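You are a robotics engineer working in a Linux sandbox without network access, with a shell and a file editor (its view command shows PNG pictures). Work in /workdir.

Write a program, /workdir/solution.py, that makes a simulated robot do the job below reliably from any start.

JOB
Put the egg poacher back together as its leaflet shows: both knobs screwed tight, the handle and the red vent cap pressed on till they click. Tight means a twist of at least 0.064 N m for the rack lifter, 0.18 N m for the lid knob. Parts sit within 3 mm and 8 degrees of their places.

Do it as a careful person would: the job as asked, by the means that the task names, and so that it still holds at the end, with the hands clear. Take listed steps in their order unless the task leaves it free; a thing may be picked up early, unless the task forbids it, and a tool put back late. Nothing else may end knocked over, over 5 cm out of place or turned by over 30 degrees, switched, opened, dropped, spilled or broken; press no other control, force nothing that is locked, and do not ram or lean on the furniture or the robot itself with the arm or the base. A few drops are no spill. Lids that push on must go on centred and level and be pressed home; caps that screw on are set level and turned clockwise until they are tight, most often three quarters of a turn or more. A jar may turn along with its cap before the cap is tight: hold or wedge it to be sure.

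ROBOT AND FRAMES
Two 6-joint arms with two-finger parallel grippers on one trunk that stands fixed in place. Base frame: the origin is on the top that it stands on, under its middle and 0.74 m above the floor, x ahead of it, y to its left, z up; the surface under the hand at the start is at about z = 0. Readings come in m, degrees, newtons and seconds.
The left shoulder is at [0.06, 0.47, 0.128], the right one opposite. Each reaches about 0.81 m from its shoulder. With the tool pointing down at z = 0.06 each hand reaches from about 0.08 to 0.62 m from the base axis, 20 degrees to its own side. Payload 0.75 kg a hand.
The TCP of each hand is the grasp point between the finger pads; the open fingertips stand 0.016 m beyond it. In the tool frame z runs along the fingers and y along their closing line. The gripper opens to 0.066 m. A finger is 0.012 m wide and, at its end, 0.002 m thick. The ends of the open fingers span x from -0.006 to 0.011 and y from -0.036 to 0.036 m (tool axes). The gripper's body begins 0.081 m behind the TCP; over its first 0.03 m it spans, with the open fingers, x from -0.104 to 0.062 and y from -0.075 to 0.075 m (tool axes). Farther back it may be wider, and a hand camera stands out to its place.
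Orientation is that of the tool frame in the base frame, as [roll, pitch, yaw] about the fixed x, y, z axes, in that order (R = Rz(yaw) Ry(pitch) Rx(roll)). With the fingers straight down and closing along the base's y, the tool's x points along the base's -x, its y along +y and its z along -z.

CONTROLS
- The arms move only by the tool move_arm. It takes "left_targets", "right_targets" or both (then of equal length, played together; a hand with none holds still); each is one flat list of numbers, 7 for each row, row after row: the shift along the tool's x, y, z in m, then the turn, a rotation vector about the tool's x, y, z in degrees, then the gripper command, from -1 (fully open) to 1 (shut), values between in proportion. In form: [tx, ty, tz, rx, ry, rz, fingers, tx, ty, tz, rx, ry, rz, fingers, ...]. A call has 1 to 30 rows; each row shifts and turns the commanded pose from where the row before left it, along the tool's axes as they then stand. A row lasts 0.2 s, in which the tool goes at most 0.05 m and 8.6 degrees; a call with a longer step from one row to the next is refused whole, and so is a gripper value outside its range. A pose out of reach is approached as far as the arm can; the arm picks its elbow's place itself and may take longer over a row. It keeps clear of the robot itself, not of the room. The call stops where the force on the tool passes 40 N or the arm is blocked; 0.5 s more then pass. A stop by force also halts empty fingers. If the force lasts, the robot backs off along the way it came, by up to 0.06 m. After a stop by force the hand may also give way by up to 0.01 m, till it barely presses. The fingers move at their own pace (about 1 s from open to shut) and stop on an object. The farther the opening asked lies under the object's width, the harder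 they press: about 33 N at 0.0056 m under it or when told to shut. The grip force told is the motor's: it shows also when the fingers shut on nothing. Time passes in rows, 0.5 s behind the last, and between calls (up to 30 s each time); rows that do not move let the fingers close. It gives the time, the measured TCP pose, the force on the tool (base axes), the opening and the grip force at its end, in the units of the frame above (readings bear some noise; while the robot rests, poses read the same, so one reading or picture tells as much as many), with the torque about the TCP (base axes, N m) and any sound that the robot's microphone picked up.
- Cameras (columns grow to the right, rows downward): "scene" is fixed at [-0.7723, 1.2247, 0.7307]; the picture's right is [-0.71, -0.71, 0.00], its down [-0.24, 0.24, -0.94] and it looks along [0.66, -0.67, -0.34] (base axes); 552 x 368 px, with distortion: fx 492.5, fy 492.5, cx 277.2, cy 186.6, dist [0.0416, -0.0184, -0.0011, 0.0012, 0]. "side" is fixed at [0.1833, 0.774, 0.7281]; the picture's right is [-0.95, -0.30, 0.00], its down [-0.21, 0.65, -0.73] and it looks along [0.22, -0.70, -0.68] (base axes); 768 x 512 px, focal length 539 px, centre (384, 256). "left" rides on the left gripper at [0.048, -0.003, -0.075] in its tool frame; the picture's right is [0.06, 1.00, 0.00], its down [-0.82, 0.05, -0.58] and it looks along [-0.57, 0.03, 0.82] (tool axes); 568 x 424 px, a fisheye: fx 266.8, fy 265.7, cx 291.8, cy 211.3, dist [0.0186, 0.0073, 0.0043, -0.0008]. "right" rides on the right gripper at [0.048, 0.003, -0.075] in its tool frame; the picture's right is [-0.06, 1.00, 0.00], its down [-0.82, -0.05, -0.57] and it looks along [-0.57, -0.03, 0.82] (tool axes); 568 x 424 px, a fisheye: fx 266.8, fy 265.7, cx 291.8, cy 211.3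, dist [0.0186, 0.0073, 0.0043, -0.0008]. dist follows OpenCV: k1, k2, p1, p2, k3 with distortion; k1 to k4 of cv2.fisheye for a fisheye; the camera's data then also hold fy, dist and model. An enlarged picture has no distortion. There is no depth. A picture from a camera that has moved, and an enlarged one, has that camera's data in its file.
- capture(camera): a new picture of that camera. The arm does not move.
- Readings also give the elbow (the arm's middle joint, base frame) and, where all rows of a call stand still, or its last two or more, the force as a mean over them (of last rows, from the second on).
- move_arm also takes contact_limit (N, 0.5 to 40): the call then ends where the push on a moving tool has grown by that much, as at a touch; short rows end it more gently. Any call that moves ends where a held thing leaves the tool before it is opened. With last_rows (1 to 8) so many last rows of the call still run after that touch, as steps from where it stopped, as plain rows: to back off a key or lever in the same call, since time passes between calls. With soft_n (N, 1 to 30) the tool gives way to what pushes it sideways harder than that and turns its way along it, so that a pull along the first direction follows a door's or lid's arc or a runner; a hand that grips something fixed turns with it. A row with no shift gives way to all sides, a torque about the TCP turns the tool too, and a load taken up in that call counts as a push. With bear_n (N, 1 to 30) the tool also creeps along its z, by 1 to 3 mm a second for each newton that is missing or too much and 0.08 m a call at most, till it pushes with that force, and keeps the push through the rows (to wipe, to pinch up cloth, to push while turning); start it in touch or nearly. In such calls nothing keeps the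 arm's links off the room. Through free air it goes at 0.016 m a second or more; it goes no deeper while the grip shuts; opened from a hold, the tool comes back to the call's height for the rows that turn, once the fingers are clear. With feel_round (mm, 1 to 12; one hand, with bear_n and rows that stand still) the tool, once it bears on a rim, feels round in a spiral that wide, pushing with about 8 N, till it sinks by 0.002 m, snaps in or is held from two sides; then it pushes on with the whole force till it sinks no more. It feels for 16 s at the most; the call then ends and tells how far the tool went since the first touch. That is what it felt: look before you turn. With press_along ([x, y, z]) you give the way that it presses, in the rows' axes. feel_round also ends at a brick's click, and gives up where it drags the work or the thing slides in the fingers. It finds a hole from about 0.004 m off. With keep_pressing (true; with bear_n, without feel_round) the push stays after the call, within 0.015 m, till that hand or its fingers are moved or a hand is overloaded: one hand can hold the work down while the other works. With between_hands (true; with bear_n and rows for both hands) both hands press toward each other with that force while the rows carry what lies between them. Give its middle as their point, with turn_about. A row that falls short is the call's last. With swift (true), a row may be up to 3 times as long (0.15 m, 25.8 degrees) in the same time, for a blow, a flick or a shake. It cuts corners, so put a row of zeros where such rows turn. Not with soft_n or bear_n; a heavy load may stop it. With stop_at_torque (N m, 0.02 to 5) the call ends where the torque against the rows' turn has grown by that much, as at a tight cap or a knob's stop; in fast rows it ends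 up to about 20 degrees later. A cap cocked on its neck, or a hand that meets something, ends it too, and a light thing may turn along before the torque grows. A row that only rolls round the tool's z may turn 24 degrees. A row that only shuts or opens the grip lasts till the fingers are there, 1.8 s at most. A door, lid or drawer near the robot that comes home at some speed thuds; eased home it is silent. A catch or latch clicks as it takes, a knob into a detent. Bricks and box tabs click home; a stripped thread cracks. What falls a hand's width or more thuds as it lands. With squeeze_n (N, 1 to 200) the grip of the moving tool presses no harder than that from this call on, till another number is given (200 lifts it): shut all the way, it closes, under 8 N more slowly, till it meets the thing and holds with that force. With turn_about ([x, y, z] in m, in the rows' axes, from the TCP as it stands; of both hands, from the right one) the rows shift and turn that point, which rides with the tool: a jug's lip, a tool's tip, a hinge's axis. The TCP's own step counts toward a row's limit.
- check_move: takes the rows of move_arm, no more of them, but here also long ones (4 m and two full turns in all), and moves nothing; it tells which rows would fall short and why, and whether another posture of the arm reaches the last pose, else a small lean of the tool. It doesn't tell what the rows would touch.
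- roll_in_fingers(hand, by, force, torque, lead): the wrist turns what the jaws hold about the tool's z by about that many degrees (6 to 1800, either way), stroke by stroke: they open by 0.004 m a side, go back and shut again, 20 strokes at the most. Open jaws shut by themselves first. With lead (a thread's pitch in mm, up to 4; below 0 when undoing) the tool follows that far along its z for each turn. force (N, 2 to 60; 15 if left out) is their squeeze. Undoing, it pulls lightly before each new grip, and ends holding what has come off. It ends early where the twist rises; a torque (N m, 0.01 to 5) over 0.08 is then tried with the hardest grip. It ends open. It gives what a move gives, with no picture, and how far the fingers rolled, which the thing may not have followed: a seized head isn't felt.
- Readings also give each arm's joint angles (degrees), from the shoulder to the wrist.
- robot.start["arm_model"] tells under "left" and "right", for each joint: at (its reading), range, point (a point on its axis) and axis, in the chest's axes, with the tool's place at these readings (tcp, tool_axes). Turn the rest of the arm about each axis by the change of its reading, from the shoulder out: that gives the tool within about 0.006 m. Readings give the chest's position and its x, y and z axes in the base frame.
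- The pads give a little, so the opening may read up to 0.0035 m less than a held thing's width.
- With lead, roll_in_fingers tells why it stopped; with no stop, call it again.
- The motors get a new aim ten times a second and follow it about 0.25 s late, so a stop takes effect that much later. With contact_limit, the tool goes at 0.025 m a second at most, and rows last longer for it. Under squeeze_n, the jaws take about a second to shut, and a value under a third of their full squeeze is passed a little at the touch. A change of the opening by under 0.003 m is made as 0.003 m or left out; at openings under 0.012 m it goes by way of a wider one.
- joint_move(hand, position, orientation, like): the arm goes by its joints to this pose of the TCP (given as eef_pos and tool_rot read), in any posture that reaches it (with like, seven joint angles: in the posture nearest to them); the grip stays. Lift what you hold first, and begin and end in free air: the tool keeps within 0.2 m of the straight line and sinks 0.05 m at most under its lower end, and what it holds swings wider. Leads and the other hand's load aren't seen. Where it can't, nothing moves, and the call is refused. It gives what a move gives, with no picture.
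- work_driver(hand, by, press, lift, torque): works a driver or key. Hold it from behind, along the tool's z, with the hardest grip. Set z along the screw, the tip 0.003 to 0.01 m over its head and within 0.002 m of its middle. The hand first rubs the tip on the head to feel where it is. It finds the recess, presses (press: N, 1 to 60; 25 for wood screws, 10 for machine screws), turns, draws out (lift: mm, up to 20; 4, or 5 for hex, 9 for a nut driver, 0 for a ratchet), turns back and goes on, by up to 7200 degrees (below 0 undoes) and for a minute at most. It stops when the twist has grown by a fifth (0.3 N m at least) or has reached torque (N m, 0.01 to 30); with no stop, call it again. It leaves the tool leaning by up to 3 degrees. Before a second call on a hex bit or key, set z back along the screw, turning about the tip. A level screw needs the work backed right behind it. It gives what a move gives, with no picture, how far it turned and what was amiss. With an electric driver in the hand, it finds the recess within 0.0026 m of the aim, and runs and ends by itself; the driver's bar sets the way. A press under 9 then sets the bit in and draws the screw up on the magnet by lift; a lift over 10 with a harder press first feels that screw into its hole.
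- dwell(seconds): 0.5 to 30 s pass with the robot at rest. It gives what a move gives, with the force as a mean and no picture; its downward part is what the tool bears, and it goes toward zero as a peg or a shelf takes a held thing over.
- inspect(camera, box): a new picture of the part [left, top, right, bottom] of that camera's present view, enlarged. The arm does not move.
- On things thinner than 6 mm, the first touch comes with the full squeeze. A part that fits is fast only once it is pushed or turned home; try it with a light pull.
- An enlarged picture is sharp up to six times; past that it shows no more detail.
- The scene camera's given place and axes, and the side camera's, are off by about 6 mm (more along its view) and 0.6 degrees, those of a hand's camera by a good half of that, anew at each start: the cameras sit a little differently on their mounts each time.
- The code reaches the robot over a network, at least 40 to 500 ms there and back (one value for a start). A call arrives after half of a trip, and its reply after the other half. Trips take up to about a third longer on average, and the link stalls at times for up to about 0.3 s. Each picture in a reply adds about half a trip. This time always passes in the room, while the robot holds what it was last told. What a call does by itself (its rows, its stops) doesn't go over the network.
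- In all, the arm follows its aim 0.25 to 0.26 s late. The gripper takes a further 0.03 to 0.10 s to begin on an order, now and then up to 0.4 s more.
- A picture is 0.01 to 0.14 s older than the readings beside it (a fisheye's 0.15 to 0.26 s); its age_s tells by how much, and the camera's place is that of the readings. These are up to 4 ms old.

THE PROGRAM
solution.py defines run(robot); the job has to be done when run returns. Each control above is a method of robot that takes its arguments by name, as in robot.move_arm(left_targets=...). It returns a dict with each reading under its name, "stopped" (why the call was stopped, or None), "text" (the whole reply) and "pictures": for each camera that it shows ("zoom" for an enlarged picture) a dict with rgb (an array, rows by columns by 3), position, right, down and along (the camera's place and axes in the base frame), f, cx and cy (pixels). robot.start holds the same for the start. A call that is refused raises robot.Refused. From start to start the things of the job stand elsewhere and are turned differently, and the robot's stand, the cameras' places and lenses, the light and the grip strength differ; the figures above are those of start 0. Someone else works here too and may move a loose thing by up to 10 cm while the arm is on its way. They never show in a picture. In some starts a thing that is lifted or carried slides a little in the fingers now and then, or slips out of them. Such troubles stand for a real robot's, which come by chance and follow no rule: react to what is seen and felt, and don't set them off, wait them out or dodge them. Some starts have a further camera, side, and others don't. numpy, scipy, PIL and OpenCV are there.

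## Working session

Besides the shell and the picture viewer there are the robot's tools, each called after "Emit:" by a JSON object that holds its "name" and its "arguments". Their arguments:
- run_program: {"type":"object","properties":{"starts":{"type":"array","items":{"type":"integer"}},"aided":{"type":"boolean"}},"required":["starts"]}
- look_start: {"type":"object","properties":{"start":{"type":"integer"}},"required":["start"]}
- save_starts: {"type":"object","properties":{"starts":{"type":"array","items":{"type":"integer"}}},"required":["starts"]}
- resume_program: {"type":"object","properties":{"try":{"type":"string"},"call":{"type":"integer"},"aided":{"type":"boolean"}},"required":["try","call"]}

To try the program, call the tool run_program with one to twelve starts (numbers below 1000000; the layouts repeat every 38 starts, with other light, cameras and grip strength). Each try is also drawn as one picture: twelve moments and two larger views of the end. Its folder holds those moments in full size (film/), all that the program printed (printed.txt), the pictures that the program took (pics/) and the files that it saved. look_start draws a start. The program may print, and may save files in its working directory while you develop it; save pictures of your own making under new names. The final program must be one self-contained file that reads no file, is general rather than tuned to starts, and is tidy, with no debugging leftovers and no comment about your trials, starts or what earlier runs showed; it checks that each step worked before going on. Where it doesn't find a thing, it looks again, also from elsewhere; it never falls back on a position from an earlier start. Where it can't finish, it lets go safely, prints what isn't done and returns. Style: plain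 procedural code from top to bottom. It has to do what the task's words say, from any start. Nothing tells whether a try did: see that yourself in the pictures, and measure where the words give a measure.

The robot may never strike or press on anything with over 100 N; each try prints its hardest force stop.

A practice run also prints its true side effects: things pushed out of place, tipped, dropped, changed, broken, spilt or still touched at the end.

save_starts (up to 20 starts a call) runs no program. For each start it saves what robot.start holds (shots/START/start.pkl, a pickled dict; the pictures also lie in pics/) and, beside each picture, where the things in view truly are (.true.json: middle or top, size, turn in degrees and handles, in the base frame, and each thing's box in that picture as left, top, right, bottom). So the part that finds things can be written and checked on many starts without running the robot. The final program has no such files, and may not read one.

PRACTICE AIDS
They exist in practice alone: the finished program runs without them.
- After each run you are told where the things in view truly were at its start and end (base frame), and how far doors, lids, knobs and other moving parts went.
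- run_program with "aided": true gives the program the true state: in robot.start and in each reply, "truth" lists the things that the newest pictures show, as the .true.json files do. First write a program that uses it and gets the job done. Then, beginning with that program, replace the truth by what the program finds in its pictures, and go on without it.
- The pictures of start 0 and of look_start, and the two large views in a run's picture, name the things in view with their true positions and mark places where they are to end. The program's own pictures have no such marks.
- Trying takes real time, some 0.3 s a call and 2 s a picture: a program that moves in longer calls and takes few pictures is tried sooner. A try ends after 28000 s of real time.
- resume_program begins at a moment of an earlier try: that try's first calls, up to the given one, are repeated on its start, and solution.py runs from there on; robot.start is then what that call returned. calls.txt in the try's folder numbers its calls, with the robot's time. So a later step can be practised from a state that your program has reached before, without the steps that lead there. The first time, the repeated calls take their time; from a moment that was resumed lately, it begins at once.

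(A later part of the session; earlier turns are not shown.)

```bash
cd /workdir && cat src/10_head.py src/20_motion.py src/25_shapes.py
```

```text
"""Assembles the egg poacher in the order of its leaflet.

Lengths are in m and angles in radians.  A pose is a 4 x 4 matrix.  The arms' readings are
corrected by a calibration made at the start, so all poses here are true base-frame poses.
"""
from types import SimpleNamespace

import cv2
import numpy as np
from scipy.spatial.transform import Rotation

MM = 0.001
DEG = np.pi / 180
HANDS = ("right", "left")
SHOULDER = {"left": np.array([0.06, 0.47, 0.128]), "right": np.array([0.06, -0.47, 0.128])}
UPPER_ARM, FOREARM, WRIST_TO_TCP = 0.30585, 0.3, 0.1998
FULL_OPENING = 0.066
TIP = 0.016                     # the fingertips lie this far beyond the TCP

state = SimpleNamespace()


class Trouble(Exception):
    """A step did not work; the message says what was found."""


# ---------------------------------------------------------------- poses and kinematics

def shift(x, y=0.0, z=0.0):
    pose = np.eye(4)
    pose[:3, 3] = x if np.ndim(x) else (x, y, z)
    return pose


def turn(x, y=0.0, z=0.0):
    """The pose of a rotation vector."""
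    pose = np.eye(4)
    pose[:3, :3] = cv2.Rodrigues(np.array(x if np.ndim(x) else (x, y, z), float))[0]
    return pose


def spin(angle):
    return turn(0, 0, angle)


def inverse(pose):
    return np.linalg.inv(pose)


def place_of(pose):
    return pose[:3, 3].copy()


def apply(pose, points):
    return np.asarray(points) @ pose[:3, :3].T + pose[:3, 3]


def rotation_vector(pose):
    return Rotation.from_matrix(pose[:3, :3]).as_rotvec()


def wrap(angle, period=2 * np.pi):
    return (angle + period / 2) % period - period / 2


def bearing(vector):
    return np.arctan2(vector[1], vector[0])


def heading(angle):
    return np.array([np.cos(angle), np.sin(angle), 0.0])


def norm(vector):
    return np.linalg.norm(vector, axis=-1)


def first(items):
    return items[0]


def tilt_onto(axis):
    """The rotation vector that takes +z to this unit vector by the shortest way."""
    side = np.array([-axis[1], axis[0], 0.0])
    if norm(side) < 1e-9:
        return np.array([0.0, 0.0 if axis[2] > 0 else np.pi, 0.0])
    return side / norm(side) * np.arctan2(norm(side), axis[2])


def tilt_of(pose):
    return norm(tilt_onto(pose[:3, 2]))


def yaw_of(pose):
    return bearing((turn(-tilt_onto(pose[:3, 2])) @ pose)[:3, 0])


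def levelled(pose):
    return shift(place_of(pose)) @ spin(yaw_of(pose))


UP = np.array([0.0, 0.0, 1.0])
DOWN = turn(0, np.pi, 0)


def tool_at(place, yaw, lean=0.0):
    """Fingers down, the camera looking toward yaw; lean swings the fingertips that way."""
    return shift(place) @ spin(yaw) @ turn(0, -lean, 0) @ DOWN


def forward(hand, q):
    return (shift(SHOULDER[hand]) @ spin(q[0]) @ turn(0, q[1], 0) @ shift(0, 0, UPPER_ARM)
            @ turn(0, q[2], 0) @ shift(0, 0, FOREARM) @ spin(q[3]) @ turn(0, q[4], 0)
            @ spin(q[5]) @ shift(0, 0, WRIST_TO_TCP))


def wrist_from_shoulder(hand, pose):
    return place_of(pose) - WRIST_TO_TCP * pose[:3, 2] - SHOULDER[hand]


def joints_for(hand, pose):
    wrist = wrist_from_shoulder(hand, pose)
    span = np.clip(norm(wrist), 0.05, UPPER_ARM + FOREARM - 1e-5)
    lift = np.arccos((UPPER_ARM ** 2 + span ** 2 - FOREARM ** 2) / (2 * UPPER_ARM * span))
    elbow = np.arccos((span ** 2 - UPPER_ARM ** 2 - FOREARM ** 2) / (2 * UPPER_ARM * FOREARM))
    shoulder = np.arctan2(norm(wrist[:2]), wrist[2]) - lift
    rest = (spin(bearing(wrist)) @ turn(0, shoulder + elbow, 0)).T @ pose
    return np.array([bearing(wrist), shoulder, elbow, bearing(rest[:3, 2]),
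                     np.arccos(np.clip(rest[2, 2], -1, 1)), np.arctan2(rest[2, 1], -rest[2, 0])])


def with_offsets(hand, pose, offsets):
    """Where the tool gets to from this pose if each joint turns on by its offset."""
    q = joints_for(hand, pose)
    return forward(hand, q + offsets) @ inverse(forward(hand, q)) @ pose


def read_pose(reply, hand):
    pose = shift(reply[hand + "_eef_pos"])
    pose[:3, :3] = Rotation.from_euler("xyz", reply[hand + "_tool_rot"], degrees=True).as_matrix()
    return pose


def tool(hand):
    return with_offsets(hand, read_pose(state.reply, hand), state.arm[hand].offsets)


def opening(hand):
    return state.reply[hand + "_width"]


# ---------------------------------------------------------------- moving

def ask(control, **arguments):
    try:
        return getattr(state.robot, control)(**arguments)
    except state.robot.Refused as refusal:
        raise Trouble(f"a call was refused ({refusal})") from None


def note(reply):
    """Takes in new readings; they show whether the part in the fingers is still there."""
    state.reply = reply
    state.heard += str(reply.get("heard") or "")
    lost, hand = state.load, state.working
    if lost and (opening(hand) < max(state.grasp.width - 8 * MM, 1 * MM) or "left the tool" in (reply["stopped"] or "")):
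        pose = levelled(tool(hand) @ state.in_hand)
        pose[2, 3] = height_at(height_map(), place_of(pose))
        lost.pose, state.load = pose, None
        raise Trouble(f"the {lost.kind} slipped out of the fingers")


def play(hand, rows, **options):
    """Plays rows of a pose step (tool axes) and a gripper command; tells whether all of them ran."""
    rows = [[*step[:3, 3], *rotation_vector(step) / DEG, grip] for step, grip in rows]
    for start in range(0, len(rows), 30):
        flat = [float(value) for row in rows[start:start + 30] for value in row]
        note(ask("move_arm", **{hand + "_targets": flat}, **options))
        if state.reply["stopped"]:
            return False
    return True


def send(hand, steps, **options):
    return play(hand, [(step, state.arm[hand].grip) for step in steps], **options)


def polar(hand, pose):
    """A pose as bearing, distance and height from the shoulder, lean and wrist roll."""
    out = place_of(pose) - SHOULDER[hand]
    local = spin(-bearing(out)) @ pose @ DOWN
    return np.array([bearing(out), norm(out[:2]), out[2], *tilt_onto(local[:3, 2])[:2], yaw_of(local)])


def from_polar(hand, p):
    return (shift(SHOULDER[hand]) @ spin(p[0]) @ shift(p[1], 0, p[2])
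            @ turn(p[3], p[4], 0) @ spin(p[5]) @ DOWN)


def steps_to(hand, goal, pace):
    """The steps to a pose; they swing round the shoulder and never cross the wrist's stop."""
    a = polar(hand, read_pose(state.reply, hand))
    b = polar(hand, with_offsets(hand, goal, -state.arm[hand].offsets))
    d = b - a
    length = norm(np.array([d[0] * max(a[1], b[1]), d[1], d[2]]))
    angle = norm(np.array([d[3], d[4], abs(d[0] + d[5])])) + abs(d[0]) * norm(b[3:5])
    count = int(max(length / pace, angle / (7.5 * DEG))) + 1
    path = [from_polar(hand, a + d * k / count) for k in range(count + 1)]
    return [inverse(here) @ there for here, there in zip(path, path[1:])]


def move(hand, goal, within=5 * MM, pace=0.04, tries=4):
    """Goes to a pose, making up for the joints' friction till the tool is near enough."""
    for _ in range(tries):
        if not send(hand, steps_to(hand, goal, pace)):
            raise Trouble(f"the {hand} arm was stopped: {state.reply['stopped']}")
        miss = inverse(goal) @ tool(hand)
        if norm(place_of(miss)) < within and norm(rotation_vector(miss)) < 1.5 * DEG:
            break


def nudge(hand, by, rotate=(0, 0, 0), rows=1, **options):
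    """Shifts and turns the tool a little (base axes); tells whether that ran to its end."""
    axes = tool(hand)[:3, :3].T
    step = shift(axes @ by / rows) @ turn(axes @ rotate / rows)
    return send(hand, [step] * rows, **options)


def grip_for(width):
    return max(1 - 2 * width / FULL_OPENING, -1.0)


def set_fingers(hand, width):
    state.arm[hand].grip = grip_for(width)
    send(hand, [np.eye(4)] * 2)


def correction(hand, goal):
    """The shift and the turn (base axes) that the tool lacks to this pose."""
    now = tool(hand)
    return place_of(goal) - place_of(now), rotation_vector(goal @ inverse(now))


def height_over(hand, goal):
    return tool(hand)[2, 3] - goal[2, 3]


def centre_on(hand, goal, within=0.5 * MM, tries=6, up=UP):
    """Brings the tool onto the line that goes up from the goal; its height may drift."""
    for _ in range(tries):
        by, rotate = correction(hand, goal)
        aside = by - up * (by @ up)
        if norm(aside) < within and norm(rotate) < 1.2 * DEG:
            break
        nudge(hand, 0.7 * aside, 0.4 * rotate)


def sink_to(hand, goal, short=1.2 * MM, most=25, up=UP):
    """Lowers the tool to the goal in small corrected steps; tells whether it got that low."""
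    for _ in range(most):
        by, rotate = correction(hand, goal)
        left = -by @ up
        if left < short:
            return True
        step = 0.6 * (by + left * up) - np.clip(0.5 * left, 2 * MM, 0.012) * up
        if state.reply[hand + "_wrist_force"][2] > 14 or not nudge(hand, step, 0.3 * rotate, rows=2):
            break
    return False


def relax(hand):
    """Takes back the push that the soft arm has stored, so that it stays put when it lets go."""
    for _ in range(5):
        push = state.reply[hand + "_wrist_force"][2]
        if push < 2.0:
            break
        nudge(hand, np.array([0, 0, min(0.65 * MM * push, 0.012)]))


def wrist_roll(hand):
    return joints_for(hand, read_pose(state.reply, hand))[5]


def roll_to(hand, angle, pace, **options):
    """Rolls the wrist alone; clockwise from above is toward larger angles."""
    way = angle - wrist_roll(hand)
    count = int(abs(way) / pace) + 1
    return send(hand, [spin(way / count)] * count, **options)


# ---------------------------------------------------------------- what things look like (in mm)

DARK = -np.ones(3) / np.sqrt(3)
REDDISH = np.array([1.0, -1.0, 0.0])
TEAL = np.array([-1.0, 0.5, 0.5])
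ANY_YAW = np.arange(24) * 15 * DEG


def round_solid(*rings, sides=36, at=(0, 0)):
    """The convex solid round circles given as (radius, height)."""
    angle = np.arange(sides) * 2 * np.pi / sides
    return MM * np.vstack([np.c_[at[0] + r * np.cos(angle), at[1] + r * np.sin(angle),
                                 np.full(sides, z)] for r, z in rings])


def box_solid(xs, ys, zs):
    return MM * np.array([(x, y, z) for x in xs for y in ys for z in zs], float)


def rounded_box(x, y, z, radius):
    corners = []
    for up in np.linspace(0, np.pi / 2, 4):
        for side in np.linspace(0, np.pi / 2, 4):
            a, b, c = radius * (1 - np.r_[np.cos(up) * heading(side)[:2], np.sin(up)])
            corners.append(box_solid((a - x, x - a), (b - y, y - b), (c, z - c)))
    return np.vstack(corners)


def circle(radius, height, count, at=(0, 0), facing=1):
    """An edge as points and tangents, and whether it shows from above (1), below (-1) or as an outline (0)."""
    angle = np.arange(count) * 2 * np.pi / count
    return (round_solid((radius, height), sides=count, at=at),
            np.c_[-np.sin(angle), np.cos(angle), np.zeros(count)], facing)


def polyline(corners, spacing, facing=1):
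    points, tangents = [], []
    for a, b in zip(np.array(corners[:-1], float), np.array(corners[1:], float)):
        count = max(1, round(norm(b - a) / spacing))
        points += [a + (b - a) * (k + 0.5) / count for k in range(count)]
        tangents += [(b - a) / norm(b - a)] * count
    return MM * np.array(points), np.array(tangents), facing


def make_shape(solids=(), lines=(), tint=None, spacing=1.0, faint=0.12, rough=0.0):
    """Convex solids that give the outline, further edges, and the colour inside the outline."""
    return SimpleNamespace(solids=solids, lines=lines, tint=tint, spacing=spacing * MM, faint=faint, rough=rough * MM)


def finger_solids(width):
    tip = [(9.0, -0.1, 16), (9.0, 1.6, 16), (-1.2, -0.1, 16), (-1.2, 1.6, 16),
           (19.7, 27, -40), (19.7, 0, -40), (-23, 0, -40), (-23, 27, -40)]
    root = box_solid((-45, 21), (6, 70), (-62, -27))
    return [(solid + [0, width / 2, 0]) * [1, side, 1]
            for solid in (MM * np.array(tip), root) for side in (1, -1)]


def fingertip_shape(width):
    corners = np.array([(13.9, 13.3, -10), (8.95, 1.53, 16), (8.95, -0.13, 16), (-1.15, -0.13, 16),
                        (-10.25, 2.44, -10)]) + [0, width / MM / 2, 0]
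    return make_shape(lines=[polyline(corners[::-side] * [1, side, 1], 0.5, 0) for side in (1, -1)], tint=DARK)


BOARD_TOP = 0.012
BOARD = make_shape([box_solid((-175, 175), (-440, 440), (0, 12))], tint=REDDISH, spacing=8, faint=0.06)
HOLES = [(35.35 * a, 35.35 * b) for a, b in ((1, 1), (-1, 1), (-1, -1), (1, -1))]

# A part's frame has its origin at its foot, on its axis.
SHAPES = {
    "pan": make_shape(lines=[circle(98, 58, 200), circle(95, 58, 200)]),
    "rack": make_shape([round_solid((3, 8), (3, 18), (2.1, 19))], [circle(92.8, 8, 200)], spacing=0.5),
    "lid": make_shape([round_solid((3, 23), (3, 39), (2.1, 40))],
                      [circle(99.1, 9, 200), circle(88.1, 11, 200)], spacing=0.5),
    "cup": make_shape([round_solid((21, 0), (29, 25.7), sides=48), round_solid((34.6, 25.7), (34.6, 27), sides=60)],
                      [circle(28.3, 27, 100)], TEAL, 1.5),
    "handle": make_shape([rounded_box(74.4, 11.8, 17.6, 3.8)], tint=DARK, spacing=1.5),
    "lifter": make_shape([round_solid((6.9, 0), (6.9, 12)), round_solid((10.4, 12), (10.4, 22), (9, 24.3))],
                         tint=DARK, spacing=0.7, rough=0.9),
    "knob": make_shape([round_solid((10.5, 0), (10.5, 11)),
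                        round_solid((10.5, 11), (18.6, 16.6), (18.6, 25.8), (15.7, 29.3))], tint=DARK, rough=1.5),
    "guard": make_shape([round_solid((22, 0), (22, 8), sides=60)], [circle(3.6, 8, 24)], DARK),
    "cap": make_shape([round_solid((7.4, 0), (7.4, 14.4))], [circle(3.2, 0, 30, facing=-1)], REDDISH, 0.7),
}

# What shows how a part is turned about its axis.
KEYS = {
    "pan": make_shape([box_solid((110, 126), (-2.5, 2.5), (36, 48))],
                      [polyline([(101, -12, 35.6), (131, -12, 35.6), (131, 12, 35.6), (101, 12, 35.6)], 0.7)]),
    "rack": make_shape(lines=[circle(30.6, 8, 80, at) for at in HOLES]),
    "lid": make_shape([round_solid((3, 24.6), (3, 31), (2, 32.5), at=(0, 46))], [circle(6, 24.6, 50, (0, 46))],
                      spacing=0.5),
    "cup": make_shape([box_solid((30.6, 33.5), (-7, 7), (27, 43))]),
    "handle": make_shape(lines=[polyline([(x, y, 17.6) for x, y in ((-69, -3), (-52, -3), (-52, 3), (-69, 3), (-69, -3))], 0.7),
                                circle(3.8, 17.6, 34, (61.6, 0))]),
}
KEY_YAWS = {"pan": np.arange(0, 360, 2.5), "rack": np.arange(0, 90, 5), "lid": np.arange(0, 360, 4),
            "cup": np.arange(0, 360, 8), "handle": np.array([0, 180])}

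# The room that a part takes, as convex solids.
BULK = {kind: [*shape.solids, *KEYS.get(kind, make_shape()).solids] for kind, shape in SHAPES.items()}
BULK["pan"] += [round_solid((96, 0), (96, 2)), box_solid((98, 131), (-12, 12), (30, 36))]
BULK["pan"] += [apply(spin(yaw), box_solid((95, 98), (-13, 13), (0, 58))) for yaw in ANY_YAW]
BULK["rack"] += [round_solid((93, 0), (93, 8))]
BULK["lid"] += [round_solid((r, 0), (r, z)) for r, z in ((99, 11), (80, 16), (65, 20), (50, 22))]
POINTS = {kind: np.vstack(solids) for kind, solids in BULK.items()}
MIDDLE = {kind: np.array([0, 0, points[:, 2].max() / 2]) for kind, points in POINTS.items()}
RADIUS = {kind: norm(points - MIDDLE[kind]).max() for kind, points in POINTS.items()}
STEEL = ("pan", "lid", "rack")
ROUND = ("lifter", "knob", "guard", "cap")


# ---------------------------------------------------------------- the things on the table

CELL = 0.002
CORNER = np.array([-0.15, -0.65])


def make_thing(kind, pose):
    """A part; its base is the part that it has been fitted to."""
    return SimpleNamespace(kind=kind, pose=pose, base=None)


def among(thing, things):
    return any(thing is other for other in things)


def the(kind):
    return next(thing for thing in state.things if thing.kind == kind)


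def loose(kind=None):
    return [thing for thing in state.things
            if thing.base is None and thing.kind != "pan" and kind in (None, thing.kind)]


def fitted_to(base):
    return [thing for thing in state.things if thing.base is base]


def is_covered(thing):
    """Whether a part is under the lid."""
    return thing.base is not None and thing.base.kind == "rack" and the("lid").base is not None


def middle_of(thing):
    return apply(thing.pose, MIDDLE[thing.kind])


def set_pose(thing, pose):
    """Notes where a part is now; what is fitted to it goes along."""
    for other in fitted_to(thing):
        set_pose(other, pose @ inverse(thing.pose) @ other.pose)
    thing.pose = pose


def cells_of(points):
    return (np.asarray(points)[..., :2] - CORNER) / CELL


def height_map(without=(), margin=0.0, extra=()):
    """How high the board, the robot's feet, the leaflets and the parts stand, widened by the margin."""
    heights = np.zeros((650, 450), np.float32)
    solids = [apply(thing.pose, solid) for thing in [*state.things, *extra]
              if not among(thing, [*without, state.load]) for solid in BULK[thing.kind]]
    solids += [round_solid((42, 100)), round_solid((20, 900)), apply(state.board, BOARD.solids[0])]
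    solids += [round_solid((95, 60), at=place[:2] / MM) for place in SHOULDER.values()]
    solids += [apply(state.board, box_solid((x, 500), (-500, 500), (2 * (x - 185),))) for x in range(200, 320, 10)]
    for solid in sorted(solids, key=lambda solid: solid[:, 2].max()):
        border = cv2.convexHull(np.round(cells_of(solid)).astype(np.int32))
        cv2.fillConvexPoly(heights, border, float(solid[:, 2].max()))
    return cv2.dilate(heights, disc(margin / CELL))


def disc(radius):
    size = 2 * round(radius) + 1
    return cv2.getStructuringElement(cv2.MORPH_ELLIPSE, (size, size))


def height_at(heights, points):
    u, v = np.moveaxis(np.round(cells_of(points)).astype(int), -1, 0)
    return heights[np.clip(v, 0, heights.shape[0] - 1), np.clip(u, 0, heights.shape[1] - 1)]


def in_sight(heights, eye, points):
    """Which points nothing hides from this eye."""
    way = (eye - points) / norm(eye - points)[:, None]
    steps = MM * np.r_[4:40:3, 40:120:5][:, None]
    ray = points[:, None] + steps * way[:, None]
    return (ray[..., 2] > height_at(heights, ray) - 1.5 * MM).all(1)
```

```bash
cd /workdir && cat src/30_vision.py src/40_calib.py
```

```text
# ---------------------------------------------------------------- pictures

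def to_pixels(view, points):
    """Camera-frame points to pixels."""
    x, y, z = np.moveaxis(points, -1, 0)
    if view.dist is None:
        scale = 1 / np.maximum(z, 1e-3)
    else:
        radius = np.hypot(x, y) + 1e-12
        angle = np.arctan2(radius, z)
        scale = angle * np.polyval([*view.dist[::-1], 1], angle ** 2) / radius
    return np.stack([x * scale, y * scale], -1) * view.focal + view.centre


def make_view(hand, picture, width):
    camera = shift(picture["position"])
    axes = np.c_[picture["right"], picture["down"], picture["along"]]
    camera[:3, :3] = Rotation.from_matrix(axes).as_matrix()
    return SimpleNamespace(
        hand=hand, heights=None, read_camera=camera, width=width, rgb=picture["rgb"], dist=picture.get("dist"),
        focal=np.array([picture["f"], picture.get("fy", picture["f"])]),
        centre=np.array([picture["cx"], picture["cy"]]),
        image=cv2.GaussianBlur(np.sqrt(picture["rgb"].astype(np.float32) + 8), (0, 0), 0.7))


def locate_view(view):
    """Gives a view its true poses and the mask of what the fingers and the lens leave free."""
    arm = state.arm[view.hand]
    view.tool = with_offsets(view.hand, view.read_camera @ inverse(arm.read_mount), arm.offsets)
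    view.camera = view.tool @ arm.mount
    hidden = paint(view, finger_solids(view.width), inverse(arm.mount))
    if view.dist is not None:
        v, u = np.indices(hidden.shape)
        hidden[np.hypot(u - view.centre[0], v - view.centre[1]) > 1.07 * view.focal[0]] = 1
    margin = 2 * int(view.focal[0] * 0.008) + 1
    view.free = cv2.dilate(hidden, np.ones((margin, margin), np.uint8)) == 0
    view.free[[0, 1, -2, -1]] = view.free[:, [0, 1, -2, -1]] = False
    return view


def past_load(view):
    """The view without what the part in the fingers covers; the lid is glass, and the rack has holes."""
    kind, pose = state.load.kind, inverse(state.arm[view.hand].mount) @ state.in_hand
    hidden = paint(view, [] if kind == "lid" else BULK[kind], pose)
    if kind == "rack":
        hidden[paint(view, [round_solid((29, 7), at=at) for at in HOLES], pose) > 0] = 0
    return SimpleNamespace(**{**vars(view), "free": view.free & (cv2.dilate(hidden, disc(5)) == 0)})


def settle():
    """A picture is older than the readings beside it, so the arm has to have stood for a while."""
    note(ask("dwell", seconds=0.5))


def look(hand):
    """A new wide picture."""
    settle()
    picture = ask("capture", camera=hand)["pictures"][hand]
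    return locate_view(make_view(hand, picture, opening(hand)))


def look_at(hand, place, radius):
    """A new enlarged picture of a ball round this place."""
    settle()
    arm = state.arm[hand]
    seen = apply(inverse(tool(hand) @ arm.mount), place)
    height, width = arm.lens.rgb.shape[:2]
    half = np.clip(arm.lens.focal[0] * np.arctan(radius / norm(seen)), 35, 190)
    u, v = np.clip(to_pixels(arm.lens, seen), half, [width - half, height - half])
    box = [round(float(edge)) for edge in (u - half, v - half, u + half, v + half)]
    picture = ask("inspect", camera=hand, box=box)["pictures"]["zoom"]
    return locate_view(make_view(hand, picture, opening(hand)))


def sample(image, pixels):
    pixels = pixels.astype(np.float32)
    return cv2.remap(image, pixels[..., 0], pixels[..., 1], cv2.INTER_LINEAR,
                     borderMode=cv2.BORDER_REPLICATE)


def is_free(view, pixels):
    u = np.clip(np.round(pixels[..., 0]), 0, view.free.shape[1] - 1).astype(int)
    v = np.clip(np.round(pixels[..., 1]), 0, view.free.shape[0] - 1).astype(int)
    return view.free[v, u]


def hull(points):
    """The indices of a convex solid's outline, clockwise on the picture (camera-frame points)."""
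    flat = points[:, :2] / np.maximum(points[:, 2:], 2 * MM)
    return cv2.convexHull(flat.astype(np.float32), returnPoints=False)[:, 0], flat


def paint(view, solids, pose):
    """The mask of convex solids that lie at this pose in the camera's frame."""
    mask = np.zeros(view.rgb.shape[:2], np.uint8)
    for solid in solids:
        points = apply(pose, solid)
        corners = points[hull(points)[0]]
        along = np.linspace(0, 1, 6, endpoint=False)[:, None, None]
        border = (corners + along * (np.roll(corners, -1, 0) - corners)).swapaxes(0, 1)
        pixels = np.clip(to_pixels(view, border.reshape(-1, 3)), -4000, 4000)
        cv2.fillPoly(mask, [np.round(pixels * 8).astype(np.int32)], 1, shift=3)
    return mask


def outline(shape, pose):
    """Points and tangents on a shape's edges as a camera sees them, and which are its outline."""
    points, tangents = [np.zeros((0, 3))], [np.zeros((0, 3))]
    hulls = [hull(apply(pose, solid)) for solid in shape.solids]
    for solid, (order, _) in zip(shape.solids, hulls):
        corners = solid[np.r_[order, order[0]]]
        run = np.r_[0, np.cumsum(norm(np.diff(corners, axis=0)))]
        at = np.arange(shape.spacing / 2, run[-1], shape.spacing)
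        edge = np.searchsorted(run, at) - 1
        way = (corners[edge + 1] - corners[edge]) / np.diff(run)[edge, None]
        spots = corners[edge] + way * (at - run[edge])[:, None]
        seen = apply(pose, spots)
        keep = seen[:, 2] > 0.02
        for other, (border, flat) in zip(shape.solids, hulls):
            if other is not solid:
                side = np.roll(flat[border], -1, 0) - flat[border]
                gap = (seen[:, :2] / seen[:, 2:])[:, None] - flat[border]
                depth = (side[:, 0] * gap[..., 1] - side[:, 1] * gap[..., 0]) / (norm(side) + 1e-12)
                keep &= depth.min(1) < -0.001
        points.append(spots[keep])
        tangents.append(way[keep])
    outer = [np.ones(sum(map(len, points)), bool)]
    eye = place_of(inverse(pose))
    lines = [line for line in shape.lines if line[2] * (eye[2] - line[0][0, 2]) >= 0]
    return (np.vstack(points + [line[0] for line in lines]), np.vstack(tangents + [line[1] for line in lines]),
            np.concatenate(outer + [np.full(len(line[0]), line[2] == 0) for line in lines]))


def find_edges(view, shape, pose, window):
    """Seeks the picture's edges across a shape's edges, up to window (m) away from them."""
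    points, tangents, outer = outline(shape, pose)
    seen = apply(pose, points)
    pixels = to_pixels(view, seen)
    keep = is_free(view, pixels) & (seen[:, 2] > 0.02)
    if view.heights is not None:
        keep &= in_sight(view.heights, place_of(view.camera), apply(view.camera, seen))
    if not keep.any():
        return None
    points, pixels, outer, seen = points[keep], pixels[keep], outer[keep], seen[keep]
    along = to_pixels(view, apply(pose, points + 1e-4 * tangents[keep])) - pixels
    along /= norm(along)[:, None] + 1e-12
    across = np.c_[along[:, 1], -along[:, 0]]
    reach = max(1.5, max(window, shape.rough) * view.focal[0] / np.median(norm(seen)))
    stride = max(0.5, reach / 16)
    offsets = np.arange(-reach - 2 * stride, reach + 2.1 * stride, stride)
    spots = pixels[:, None] + offsets[:, None] * across[:, None]
    profile = sum(sample(view.image, spots + side * along[:, None]) for side in (-2, 0, 2)) / 3
    fall = (profile[:, :-2] - profile[:, 2:]) / np.sqrt(2 * stride)
    strength = norm(fall)
    if shape.tint is not None:
        strength[outer] = fall[outer] @ shape.tint
    strength *= is_free(view, spots[:, 1:-1])
    offsets = offsets[1:-1]
    before, here, after = strength[:, :-2], strength[:, 1:-1], strength[:, 2:]
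    merit = np.minimum(here, 1.0) * (here > before) * (here >= after)
    best = (merit * np.exp(-(offsets[1:-1] / reach) ** 2)).argmax(1)
    a, b, c, found = (each[np.arange(len(best)), best] for each in (before, here, after, merit))
    miss = offsets[best + 1] + stride * (a - c) / (2 * np.minimum(a - 2 * b + c, -1e-6))
    return SimpleNamespace(points=points, across=across, reach=reach, miss=miss,
                           pixels=pixels + miss[:, None] * across,
                           weight=np.clip((found - shape.faint) / shape.faint, 0, 1))


def fit(sights, spread, windows, start=0.0):
    """Fits parameters, known to lie within spread of zero, to the pictures' edges.

    sights(x) lists each view with a shape and that shape's pose in the camera's frame.
    Returns the parameters and the share of the edges in sight that were found in their place.
    """
    spread = np.array(spread, float)
    x, share = start / spread, 0.0
    for window in windows:
        now = sights(x * spread)
        nearby = [sights((x + 1e-3 * unit) * spread) for unit in np.eye(len(x))]
        slopes, misses, weights = [np.zeros((0, len(x)))], [np.zeros(0)], [np.zeros(0)]
        for k, (view, shape, pose) in enumerate(now):
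            edges = find_edges(view, shape, pose, window)
            if edges is None:
                continue
            pixels = to_pixels(view, np.array(
                [apply(each[k][2], edges.points) for each in [now] + nearby]))
            slopes.append(((pixels[1:] - pixels[0]) * edges.across).sum(2).T * 3e3 / edges.reach)
            misses.append(3 * edges.miss / edges.reach)
            weights.append(edges.weight)
        slope, miss, weight = np.vstack(slopes), np.concatenate(misses), np.concatenate(weights)
        step = np.zeros(len(x))
        for _ in range(6):
            trust = 0.3 * weight / (1 + (miss - slope @ step) ** 2) ** 2
            step = np.linalg.solve(slope.T * trust @ slope + np.eye(len(x)),
                                   slope.T * trust @ miss - x)
        x += step
        share = np.sum((abs(miss - slope @ step) < 1.5) * (weight > 0.3)) / max(len(miss), 25)
    return x * spread, share


def fit_firmly(sights, spread, windows, starts):
    """Like fit; unless that explains nearly all edges, a clearly better fit from another start wins."""
    x, share = fit(sights, spread, windows)
    for start in starts:
        if share < 0.85:
            other = fit(sights, spread, windows[2:], start)
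            if other[1] > share + 0.08:
                x, share = other
    return x, share


def displaced(pose, x, about):
    """A pose shifted by x[:3] and turned about a point by x[3:6] (base axes)."""
    return shift(about + x[:3]) @ turn(x[3:6]) @ shift(-about) @ pose


def windows_from(widest, narrowest=0.7 * MM):
    count = int(np.log(widest / narrowest) / np.log(1.5)) + 2
    return np.geomspace(widest, narrowest, count)


def screened(views, *things):
    """The views that show the first part, knowing what the parts not named hide of it."""
    heights = height_map(things)
    points = apply(things[0].pose, POINTS[things[0].kind][::7])
    return [SimpleNamespace(**{**vars(view), "heights": heights}) for view in views
            if is_free(view, to_pixels(view, apply(inverse(view.camera), points))).any()]


def layers_of(thing):
    """The shapes that show where a part is, its own outline first, each with the part it is of."""
    layers = [(SHAPES[other.kind], other) for other in fitted_to(thing) if other.kind not in STEEL]
    if not layers and thing.kind in KEYS:
        layers = [(KEYS[thing.kind], thing)]
    return [(SHAPES[thing.kind], thing)] + layers


def refit(thing, views, side=5 * MM, height=1 * MM, tilt=0.3 * DEG, yaw=4 * DEG):
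    """Refines a part's pose, which is known that well; returns the share of its edges found."""
    layers = [(view, shape, inverse(view.camera), owner.pose)
              for shape, owner in layers_of(thing) for view in screened(views, owner)]
    about = middle_of(thing)

    def sights(x):
        change = displaced(np.eye(4), x, about)
        return [(view, shape, camera @ change @ pose) for view, shape, camera, pose in layers]

    starts = [np.r_[side * heading(way), 0, 0, 0] for way in ANY_YAW[::4]]
    x, share = fit_firmly(sights, [side, side, height, tilt, tilt, yaw], windows_from(2.2 * side), starts)
    if share > 0.3:
        set_pose(thing, displaced(thing.pose, x, about))
    return share


# ---------------------------------------------------------------- calibration

SURVEY = [(0.30, 0.07, 0.22, 0), (0.30, 0.07, 0.22, 90), (0.27, 0.16, 0.26, 180), (0.17, 0.12, 0.24, 45),
          (0.25, 0.20, 0.25, -90), (0.39, 0.25, 0.24, 0), (0.37, 0.40, 0.23, 90)]
SIDE = {"left": 1, "right": -1}


def begin(robot):
    state.robot, state.reply, state.arm = robot, robot.start, {}
    for hand in HANDS:
        lens = make_view(hand, robot.start["pictures"][hand], opening(hand))
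        mount = inverse(read_pose(robot.start, hand)) @ lens.read_camera
        fingers = cv2.erode(paint(lens, finger_solids(lens.width)[::2], inverse(mount)), disc(8))
        colours = cv2.blur(lens.rgb, (5, 5))[(fingers > 0) & (lens.rgb.max(2) > 15)] + 3.0
        state.arm[hand] = SimpleNamespace(offsets=np.zeros(6), grip=-1.0, lens=lens, read_mount=mount,
                                          mount=mount, cast=np.median(greenness(colours)))
    state.board, state.things, state.reserved = shift(0.35, 0, 0), [], []
    state.working, state.load, state.heard = None, None, ""


def survey_pose(hand, x, y, z, yaw):
    return tool_at((x, SIDE[hand] * y, z), -SIDE[hand] * yaw * DEG)


def park(hand):
    move(hand, survey_pose(hand, *SURVEY[-1]), tries=1)


def survey(hand):
    """Wide pictures of this arm's half of the table; the arm ends parked."""
    views = []
    for stop in SURVEY:
        move(hand, survey_pose(hand, *stop), tries=1)
        views.append(look(hand))
    return views


def calibrate_mount(hand, views):
    """Finds where the camera sits on the hand from the fingertips in the mean of its views."""
    arm, shape = state.arm[hand], fingertip_shape(views[0].width)
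    blend = SimpleNamespace(**{**vars(views[0]), "image": np.mean([view.image for view in views], 0),
                               "free": np.ones_like(views[0].free)})

    def trial(start):
        x, share = fit(lambda x: [(blend, shape, inverse(shift(start + x) @ arm.read_mount))],
                       [4 * MM] * 3, windows_from(7 * MM))
        return share, shift(start + x) @ arm.read_mount

    arm.mount = max(map(trial, box_solid(*[(0, -5, 5)] * 3)), key=first)[1]
    return blend, shape


def calibrate_joints(views, fingers):
    """Fits the joints' zero errors, the cameras' mounts and the board's pose to the pictures."""
    read_tools = [view.read_camera @ inverse(state.arm[view.hand].read_mount) for view in views]

    def unpack(x):
        arms = {hand: (part[:6], displaced(state.arm[hand].mount, part[6:], np.array([0, 0, TIP])))
                for hand, part in zip(HANDS, (x[:12], x[12:24]))}
        return arms, state.board @ shift(x[24], x[25]) @ spin(x[26])

    def sights(x):
        arms, board = unpack(x)
        cameras = [with_offsets(view.hand, read, arms[view.hand][0]) @ arms[view.hand][1]
                   for view, read in zip(views, read_tools)]
        return ([(view, BOARD, inverse(camera) @ board) for view, camera in zip(views, cameras)]
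                + [(view, shape, inverse(arms[view.hand][1])) for view, shape in fingers])

    arm_spread = [*DEG * np.array([1, 0.7, 0.7, 3, 3, 3]), *[0.3 * MM] * 3, *[0.4 * DEG] * 3]
    x, share = fit(sights, [*arm_spread, *arm_spread, 0.02, 0.04, 2 * DEG], windows_from(0.07, 1.5 * MM))
    return (share, *unpack(x))


def calibrate():
    """Surveys the table with both hands, calibrates on the pictures and returns them."""
    park("left")
    views, fingers = [], []
    for hand in HANDS:
        wide = survey(hand)
        fingers.append(calibrate_mount(hand, wide))
        views += [locate_view(view) for view in wide]
    share, arms, state.board = calibrate_joints(views, fingers)
    for hand in HANDS:
        state.arm[hand].offsets, state.arm[hand].mount = arms[hand]
    return [locate_view(view) for view in views]
```

```bash
cd /workdir && cat src/45_find.py src/50_plan.py
```

```text
# ---------------------------------------------------------------- finding the parts

STEP = 0.003
GRID = np.stack(np.meshgrid(np.arange(-0.03, 0.6, STEP), np.arange(-0.6, 0.6, STEP), [0.0]), -1)[:, :, 0]
# Where a part is sought: the height of a level cut through it, and its radius there (mm).
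CUTS = {"pan": (58, 96.5), "lid": (10, 99), "rack": (8, 93), "cup": (25, 34), "cap": (8, 7.5),
        "handle": (10, 12), "guard": (6, 22), "knob": (20, 18.5), "lifter": (15, 10)}


def greenness(rgb):
    return rgb[..., 1] / np.sqrt(rgb[..., 0] * rgb[..., 2])


def colour_match(view, kind):
    """How much each pixel has the colour of this kind of part, from 0 to 1."""
    rgb = cv2.GaussianBlur(view.rgb.astype(np.float32), (0, 0), 0.8) + 3
    red, green, blue = np.moveaxis(rgb, -1, 0)
    teal = np.clip(((green + blue) / (2 * red) - 1.2) / 0.2, 0, 1)
    if kind == "cup":
        return teal
    if kind == "cap":
        return np.clip((red / green - 1.7) / 0.4, 0, 1)
    light = rgb.max(2)
    size = round(0.27 * view.focal[0])
    ground = cv2.morphologyEx(light, cv2.MORPH_CLOSE, np.ones((size, size), np.uint8))
    grey = np.clip((1.08 - greenness(rgb) / state.arm[view.hand].cast) / 0.04, 0, 1)
    return np.clip((np.log(ground / light) - 0.5) / 0.35, 0, 1) * (1 - teal) * grey


def edge_ways(image):
    """Each pixel's edge as a complex number: its strength, up to 1, and twice its direction."""
    slope = cv2.Sobel(image, cv2.CV_32F, 1, 0) + 1j * cv2.Sobel(image, cv2.CV_32F, 0, 1)
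    square = (slope ** 2).sum(2)
    return square / (abs(square) + 6)


def seen_from_above(views, kind, heights, level):
    """What the views show, on average, on a cut at these heights over the table, and where they do."""
    points = GRID.copy()
    points[..., 2] = level
    total, count = 0, np.zeros(GRID.shape[:2], np.float32)
    for view in views:
        eye = place_of(view.camera)
        pixels = to_pixels(view, apply(inverse(view.camera), points))
        shown = is_free(view, pixels) & (norm(points - eye) < 2.2 * (eye[2] - level))
        shown[shown] = in_sight(heights, eye, points[shown])
        if kind in STEEL:
            shown = cv2.erode(shown.astype(np.uint8), disc(1)) > 0
            total = total + shown * edge_ways(sample(view.image, pixels))
        else:
            total = total + shown * sample(colour_match(view, kind), pixels)
        count += shown
    return total / np.maximum(count, 1), (count > 0).astype(np.float32)


def mean_under(kernel, values, known):
    total = cv2.filter2D(values.astype(np.float32), -1, kernel.astype(np.float32))
    weight = cv2.filter2D(known, -1, abs(kernel).astype(np.float32))
    return total / np.maximum(weight, 0.6 * abs(kernel).sum())


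def candidates(kind, views, without=None, count=3):
    """The likeliest upright poses of such a part, each with a score up to 1."""
    cut, radius = MM * np.array(CUTS[kind])
    heights = height_map([without], margin=4 * MM)
    support = np.full(GRID.shape[:2], BOARD_TOP) if kind in STEEL else height_at(heights, GRID)
    values, known = seen_from_above(views, kind, heights, support + cut)
    for thing in state.things:
        if thing is not without and thing.kind not in STEEL and kind not in STEEL and not is_covered(thing):
            corners = (apply(thing.pose, POINTS[thing.kind]) - GRID[0, 0])[:, :2] / STEP
            border = cv2.convexHull(np.round(corners).astype(np.int32))
            cv2.fillConvexPoly(known, border, 0)
            cv2.polylines(known, [border], True, 0, 3)
    spot = STEP * (np.arange(-36, 37) + 1j * np.arange(-36, 37)[:, None])
    yaws, scores = np.arange(0, 180, 5) * DEG if kind == "handle" else [0], []
    for yaw in yaws:
        if kind in STEEL:
            ring = np.exp(-((abs(spot) - radius) / (2.5 * MM)) ** 2)
            way = np.exp(2j * np.angle(spot))
            scores.append(0.64 * (mean_under(ring * way.real, values.real, known)
                                  + mean_under(ring * way.imag, values.imag, known)))
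        else:
            local = spot * np.exp(-1j * yaw)
            half = 0.063 * (kind == "handle")
            beyond = abs(local - np.clip(local.real, -half, half)) - radius
            scores.append(mean_under(1.0 * (beyond < 0), values * known, known)
                          - mean_under(1.0 * (abs(beyond - 6 * MM) < 3 * MM), values * known, known))
    score, found = np.max(scores, 0) * (height_at(height_map(state.things), GRID) < 0.02), []
    for _ in range(count):
        at = np.unravel_index(score.argmax(), score.shape)
        yaw = yaws[np.argmax([each[at] for each in scores])]
        found.append((score[at], shift(GRID[at] + [0, 0, support[at]]) @ spin(yaw)))
        score[norm(GRID - GRID[at]) < min(2 * radius, 0.04)] = 0
    return found


def edge_hits(views, shape, pose, window):
    """For each edge point of a shape at this pose, how well the pictures bear it out, from 0 to 1."""
    found = [find_edges(view, shape, inverse(view.camera) @ pose, window) for view in views]
    return np.concatenate([[]] + [edges.weight * np.exp(-(edges.miss / edges.reach) ** 2) for edges in found if edges])


def share_of(hits):
    return hits.sum() / max(len(hits), 25)


def fit_shape(views, kind, pose, spread, windows):
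    """A part's refined pose; spread is how well its x and y, z, tilt and yaw are known."""
    side, height, tilt, yaw = spread
    about = apply(pose, MIDDLE[kind])
    x, _ = fit(lambda x: [(v, SHAPES[kind], inverse(v.camera) @ displaced(pose, x, about)) for v in views],
               [side, side, height, tilt, tilt, yaw], windows)
    return displaced(pose, x, about)


def find_yaw(thing, views):
    """Turns a part's pose about its axis till what lies off that axis agrees with the pictures."""
    keys = [(shape, inverse(thing.pose) @ owner.pose) for shape, owner in layers_of(thing)[1:]]
    views = screened(views, thing, *fitted_to(thing))

    def score(pose, window):
        return share_of(np.concatenate([edge_hits(views, shape, pose @ seat, window) for shape, seat in keys]))

    def refined(pose):
        x, _ = fit(lambda x: [(view, shape, inverse(view.camera) @ pose @ shift(x[1:]) @ spin(x[0]) @ seat)
                              for view in views for shape, seat in keys],
                   [3 * DEG, 0.5 * MM, 0.5 * MM, 0.5 * MM], windows_from(4 * MM))
        return score(pose @ shift(x[1:]) @ spin(x[0]), 0.8 * MM), pose @ spin(x[0])

    poses = sorted((thing.pose @ spin(yaw * DEG) for yaw in KEY_YAWS[thing.kind]), key=lambda pose: -score(pose, 2.5 * MM))
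    share, pose = max(map(refined, poses[:6]), key=first)
    set_pose(thing, pose)
    return share


def ranked_candidates(kind, views, without=None):
    """The likeliest poses of such a part in wide pictures, best first, each with a score up to 2."""
    ranked = []
    for score, pose in candidates(kind, views, without):
        shown = screened(views, make_thing(kind, pose), without)
        pose = fit_shape(shown, kind, pose, (4 * MM, 1 * MM, 0.3 * DEG, 6 * DEG), windows_from(7 * MM, 2 * MM))
        ranked.append((score + share_of(edge_hits(shown, SHAPES[kind], pose, 2 * MM)), pose))
    return sorted(ranked, key=first, reverse=True)


def find_all(views):
    """Finds all parts in the survey's pictures, the large and plain ones first."""
    for kinds in (["pan"], ["rack", "lid"], *[["cup"]] * 4, ["cap"], ["handle"], ["guard", "knob", "lifter"]):
        kinds = list(kinds)
        while kinds:
            _, pose, kind = max(((*ranked_candidates(kind, views)[0], kind) for kind in kinds), key=first)
            kinds.remove(kind)
            state.things.append(make_thing(kind, pose))
            if kind in ("pan", "cup"):
                find_yaw(state.things[-1], views)


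# The tilts (degrees) at which a part may lie, besides upright and upside down.
TILTS = {"cup": (25, 62, 165), "lifter": (80,), "knob": (65,), "cap": (90,), "guard": (20,),
         "handle": (), "rack": (12,), "lid": (12,), "pan": ()}


def has_its_colour(views, kind, pose):
    """Whether the pictures show a part's colour where it would be at this pose."""
    if kind in STEEL:
        return True
    inside = [colour_match(view, kind)[(paint(view, SHAPES[kind].solids, inverse(view.camera) @ pose) > 0) & view.free]
              for view in views]
    return share_of(np.concatenate([[]] + inside)) > 0.22


def work_out_pose(thing, views):
    """Finds in close pictures how a part lies; tells whether they show it."""
    kind, middle = thing.kind, MIDDLE[thing.kind]
    shown = screened(views, thing)
    level = shift(middle_of(thing)) @ spin(yaw_of(thing.pose))

    def trial(rotation):
        pose = fit_shape(shown, kind, level @ turn(rotation) @ shift(-middle),
                         (5 * MM, 3 * MM, (3 if kind in STEEL else 10) * DEG, 5 * DEG), windows_from(9 * MM))
        hits = edge_hits(shown, SHAPES[kind], pose, 0.8 * MM)
        return (hits - 0.5).sum(), share_of(hits), pose

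    flips = (0, np.pi) if kind in ("lifter", "knob", "cap") else (0,)
    trials = [trial((0, flip, 0)) for flip in flips]
    if max(trials, key=first)[1] < 0.8:
        trials += [trial(tilt * DEG * heading(way)) for tilt in TILTS[kind] for way in ANY_YAW[::3]]
    _, share, pose = max(trials, key=first)
    if tilt_of(pose) < 15 * DEG:
        upright = shift(apply(pose, middle)) @ spin(yaw_of(pose)) @ shift(-middle)
        upright = fit_shape(shown, kind, upright, (3 * MM, 2 * MM, 0.1 * DEG, 2 * DEG), windows_from(5 * MM))
        upright_share = share_of(edge_hits(shown, SHAPES[kind], upright, 0.8 * MM))
        if upright_share > 0.8 * share:
            share, pose = upright_share, upright
    if share < 0.42 or not has_its_colour(shown, kind, pose):
        return False
    if kind in ROUND and tilt_of(pose) > 2 * DEG:
        pose = shift(place_of(pose)) @ spin(bearing(pose[:3, 2])) @ turn(0, tilt_of(pose), 0)
    set_pose(thing, pose)
    if kind in KEYS:
        find_yaw(thing, views)
    return True


# ---------------------------------------------------------------- planning a grasp

def grasps(pinches, beyond, width, yaws, leans, cost=0, drop=0, fits=True):
    """Grasps at pinch poses of a part, the fingertips that far beyond them (mm and degrees).

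    The part is let go drop above its seat; a grasp that is not fit for seating only moves it.
    """
    on_tool = MM * np.array([3.5, 0, 16 - beyond])
    return [SimpleNamespace(pose=pinch @ tool_at((0, 0, 0), yaw * DEG, lean * DEG) @ shift(-on_tool), on_tool=on_tool,
                            width=width * MM, cost=cost + (lean < 0), drop=drop * MM, fits=fits)
            for pinch in pinches for yaw in yaws for lean in leans]


LEANS = (0, 10, -10, 20, -20, 30)
ANY_LEAN = range(-170, 181, 10)
CUP_RIM = [spin(side * angle * DEG) @ shift(0.0312, 0, 0.026) @ turn(0, 13 * DEG, 0)
           for angle in range(75, 151, 15) for side in (1, -1)]
GRASPS = {
    "rack": grasps([shift(0, 0, 0.0145)], 5, 6, ANY_YAW / DEG, LEANS),
    "lid": grasps([shift(0, 0, 0.032)], 6, 6, ANY_YAW / DEG, LEANS),
    "cup": grasps([shift(0.032, 0, 0.038)], 5, 3, (90, -90), LEANS) + grasps(CUP_RIM, 3.5, 6, (90, -90), LEANS, 5, 4),
    "handle": grasps([shift(-0.057, 0, 0.01)], 6, 24, (180, 0), (0,))
    + grasps([shift(x, 0, 0.01) for x in (-0.03, 0, 0.03)], 6, 24, (180, 0), LEANS, fits=False),
    "lifter": grasps([shift(0, 0, 0.017)], 6, 21, (0,), ANY_LEAN),
    "knob": grasps([shift(0, 0, 0.021)], 6, 37, (0,), ANY_LEAN),
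    "guard": grasps([shift(0, 0, 0.0045)], 3.7, 44, (0,), LEANS),
    "cap": grasps([shift(0, 0, 0.008)], 5, 15, (0,), ANY_LEAN),
}


def gap_for(grasp):
    """How wide the fingers open to go round a part."""
    return min(grasp.width + 0.014, FULL_OPENING)


def hand_points(width):
    """Points on the underside of the gripper with its fingers this wide open."""
    points = []
    for back in (0, 6, 12, 20, 30, 45, 60, 80):
        for x in np.linspace(-1.2 - 0.4 * back, 9 + 0.2 * back, 4):
            for y in np.linspace(0, 2 + 0.47 * back, 3) + width / MM / 2:
                points += [(x, y, 16 - back), (x, -y, 16 - back)]
    points += [(x, y, -81) for x in np.linspace(-104, 62, 12) for y in np.linspace(-75, 75, 11)]
    points += [(x, y, -68) for x in (40, 60, 78) for y in (-25, 0, 25)]
    return MM * np.array(points)


def is_clear(points, heights):
    return bool((points[:, 2] > height_at(heights, points) - 1.5 * MM).all())


def strain(hand, pose):
    """What it costs the arm to stand at this pose; infinite where it can't."""
    span = norm(wrist_from_shoulder(hand, pose))
    if span > 0.601:
        return np.inf
    q = joints_for(hand, pose) - state.arm[hand].offsets
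    lowest = -8 if hand == "right" else -45
    if q[1] < lowest * DEG or abs(q[5]) > 165 * DEG or not 12 * DEG < q[4] < 122 * DEG:
        return np.inf
    return (max(0, span - 0.565) / 0.015) ** 2 + (q[5] / (110 * DEG)) ** 2 + (max(0, 0.25 - span) / 0.03) ** 2


def off_mast(pose):
    """The pose moved out from the robot's mast till the gripper can turn freely."""
    body = apply(pose, [0, 0, -0.1]) * [1, 1, 0]
    return shift(body * max(0.165 / norm(body) - 1, 0)) @ pose


def stand(hand, grasp, poses, maps, points):
    """The least cost of holding a part at one of these poses, and that pose."""
    best = (np.inf, None)
    for pose in poses:
        at = pose @ grasp.pose
        tilt = tilt_of(at @ DOWN)
        if tilt > 45 * DEG:
            continue
        cost = (tilt / (20 * DEG)) ** 2 + max(strain(hand, at), strain(hand, off_mast(shift(0, 0, 0.04) @ at)))
        for heights, fine in zip(maps, (np.inf, 5)):
            if cost < best[0] and not is_clear(apply(at, points), heights):
                cost += fine
        if cost < best[0]:
            best = (cost, pose)
    return best


def twins(kind, pose):
    """The poses in which a part looks the same."""
    return [pose @ spin(yaw) for yaw in (ANY_YAW if kind in ROUND else ANY_YAW[::6] if kind == "rack" else [0])]


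def ways_to_pick(thing):
    """Each hand and grasp that can take a part as it lies, the least costly first."""
    maps = [height_map([thing], margin) for margin in (2 * MM, 6 * MM)]
    points = {grasp.width: None for grasp in GRASPS[thing.kind]}
    points = {width: hand_points(min(width + 0.014, FULL_OPENING)) for width in points}
    poses = twins(thing.kind, thing.pose) if thing.kind in ROUND else [thing.pose]
    ways = []
    for grasp in GRASPS[thing.kind]:
        for hand in HANDS:
            cost, pose = stand(hand, grasp, poses, maps, points[grasp.width])
            if pose is not None:
                ways.append(SimpleNamespace(cost=cost + grasp.cost, hand=hand, grasp=grasp, start=pose,
                                            points=points[grasp.width]))
    return sorted(ways, key=lambda way: way.cost)


def best_way(ways, goals, maps=()):
    """Of these ways to hold a part, the best one to take it to one of the goals, or None."""
    best = None
    for way in ways:
        if best and way.cost >= best.cost:
            break
        cost, goal = stand(way.hand, way.grasp, goals, maps, way.points)
        if goal is not None and (not best or way.cost + 2 * cost < best.cost):
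            best = SimpleNamespace(**{**vars(way), "cost": way.cost + 2 * cost, "goal": goal})
    return best


def free_spots(thing, shared, avoid):
    """Level places with room for a part, near and roomy ones first; shared ones suit both arms."""
    heights = height_map([thing], extra=state.reserved)
    radius = RADIUS[thing.kind]
    room = CELL * cv2.distanceTransform((heights < BOARD_TOP + 1 * MM).astype(np.uint8), cv2.DIST_L2, 5)
    edge = cv2.morphologyEx((heights > 1 * MM).astype(np.uint8), cv2.MORPH_GRADIENT, disc(1))
    level = CELL * cv2.distanceTransform(1 - edge, cv2.DIST_L2, 5)
    spots = np.array([(x, y, 0) for x in np.arange(0.11, 0.5, 0.015) for y in np.arange(-0.42, 0.42, 0.015)])
    spots[:, 2] = height_at(heights, spots)
    spots = spots[(height_at(room, spots) > radius + 6 * MM) & (height_at(level, spots) > min(radius + 8 * MM, 0.07))]
    if avoid:
        spots = spots[norm(spots - middle_of(avoid)) > RADIUS[avoid.kind] + radius + 0.06]
    reach = np.array([norm((spots - shoulder)[:, :2]) for shoulder in SHOULDER.values()])
    cost = (norm(spots - place_of(thing.pose)) / 0.1 + (np.maximum(radius + 0.045 - height_at(room, spots), 0) / 0.015) ** 2
            + np.maximum((reach.max(0) if shared else reach.min(0)) - 0.52, 0) / 0.015
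            + np.maximum(0.25 - reach.min(0), 0) / 0.02 + np.maximum(0.17 - norm(spots), 0) / 0.02)
    return spots[np.argsort(cost)]


def way_aside(thing, ways, shared=False, avoid=None):
    """A way to set a part down on a free spot, as near to upright as it can be turned, or None."""
    maps = [height_map([thing], margin) for margin in (2 * MM, 6 * MM)]
    spots = free_spots(thing, shared, avoid)
    for tilt in DEG * np.array([0, 15, 75, 105, 125]):
        if tilt > 0 and tilt > tilt_of(thing.pose) - 30 * DEG:
            break
        lying = [turn(0, tilt, 0) @ spin(yaw) for yaw in (ANY_YAW[::2] if tilt else [0])]
        rise = -apply(lying[0], POINTS[thing.kind])[:, 2].min()
        fitting = [(way, pose) for way in ways for pose in lying
                   if tilt_of(pose @ way.grasp.pose @ DOWN) < 45 * DEG
                   and (tilt == 0 or abs((pose @ way.grasp.pose)[2, 1]) < 0.3)]
        for spot in spots[:60:3] if fitting else []:
            found = [best_way([way], [shift(spot + [0, 0, rise]) @ spin(yaw) @ pose for yaw in ANY_YAW], maps)
                     for way, pose in fitting[:20]]
            if any(found):
                return min(filter(None, found), key=lambda way: way.cost)
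    return None
```

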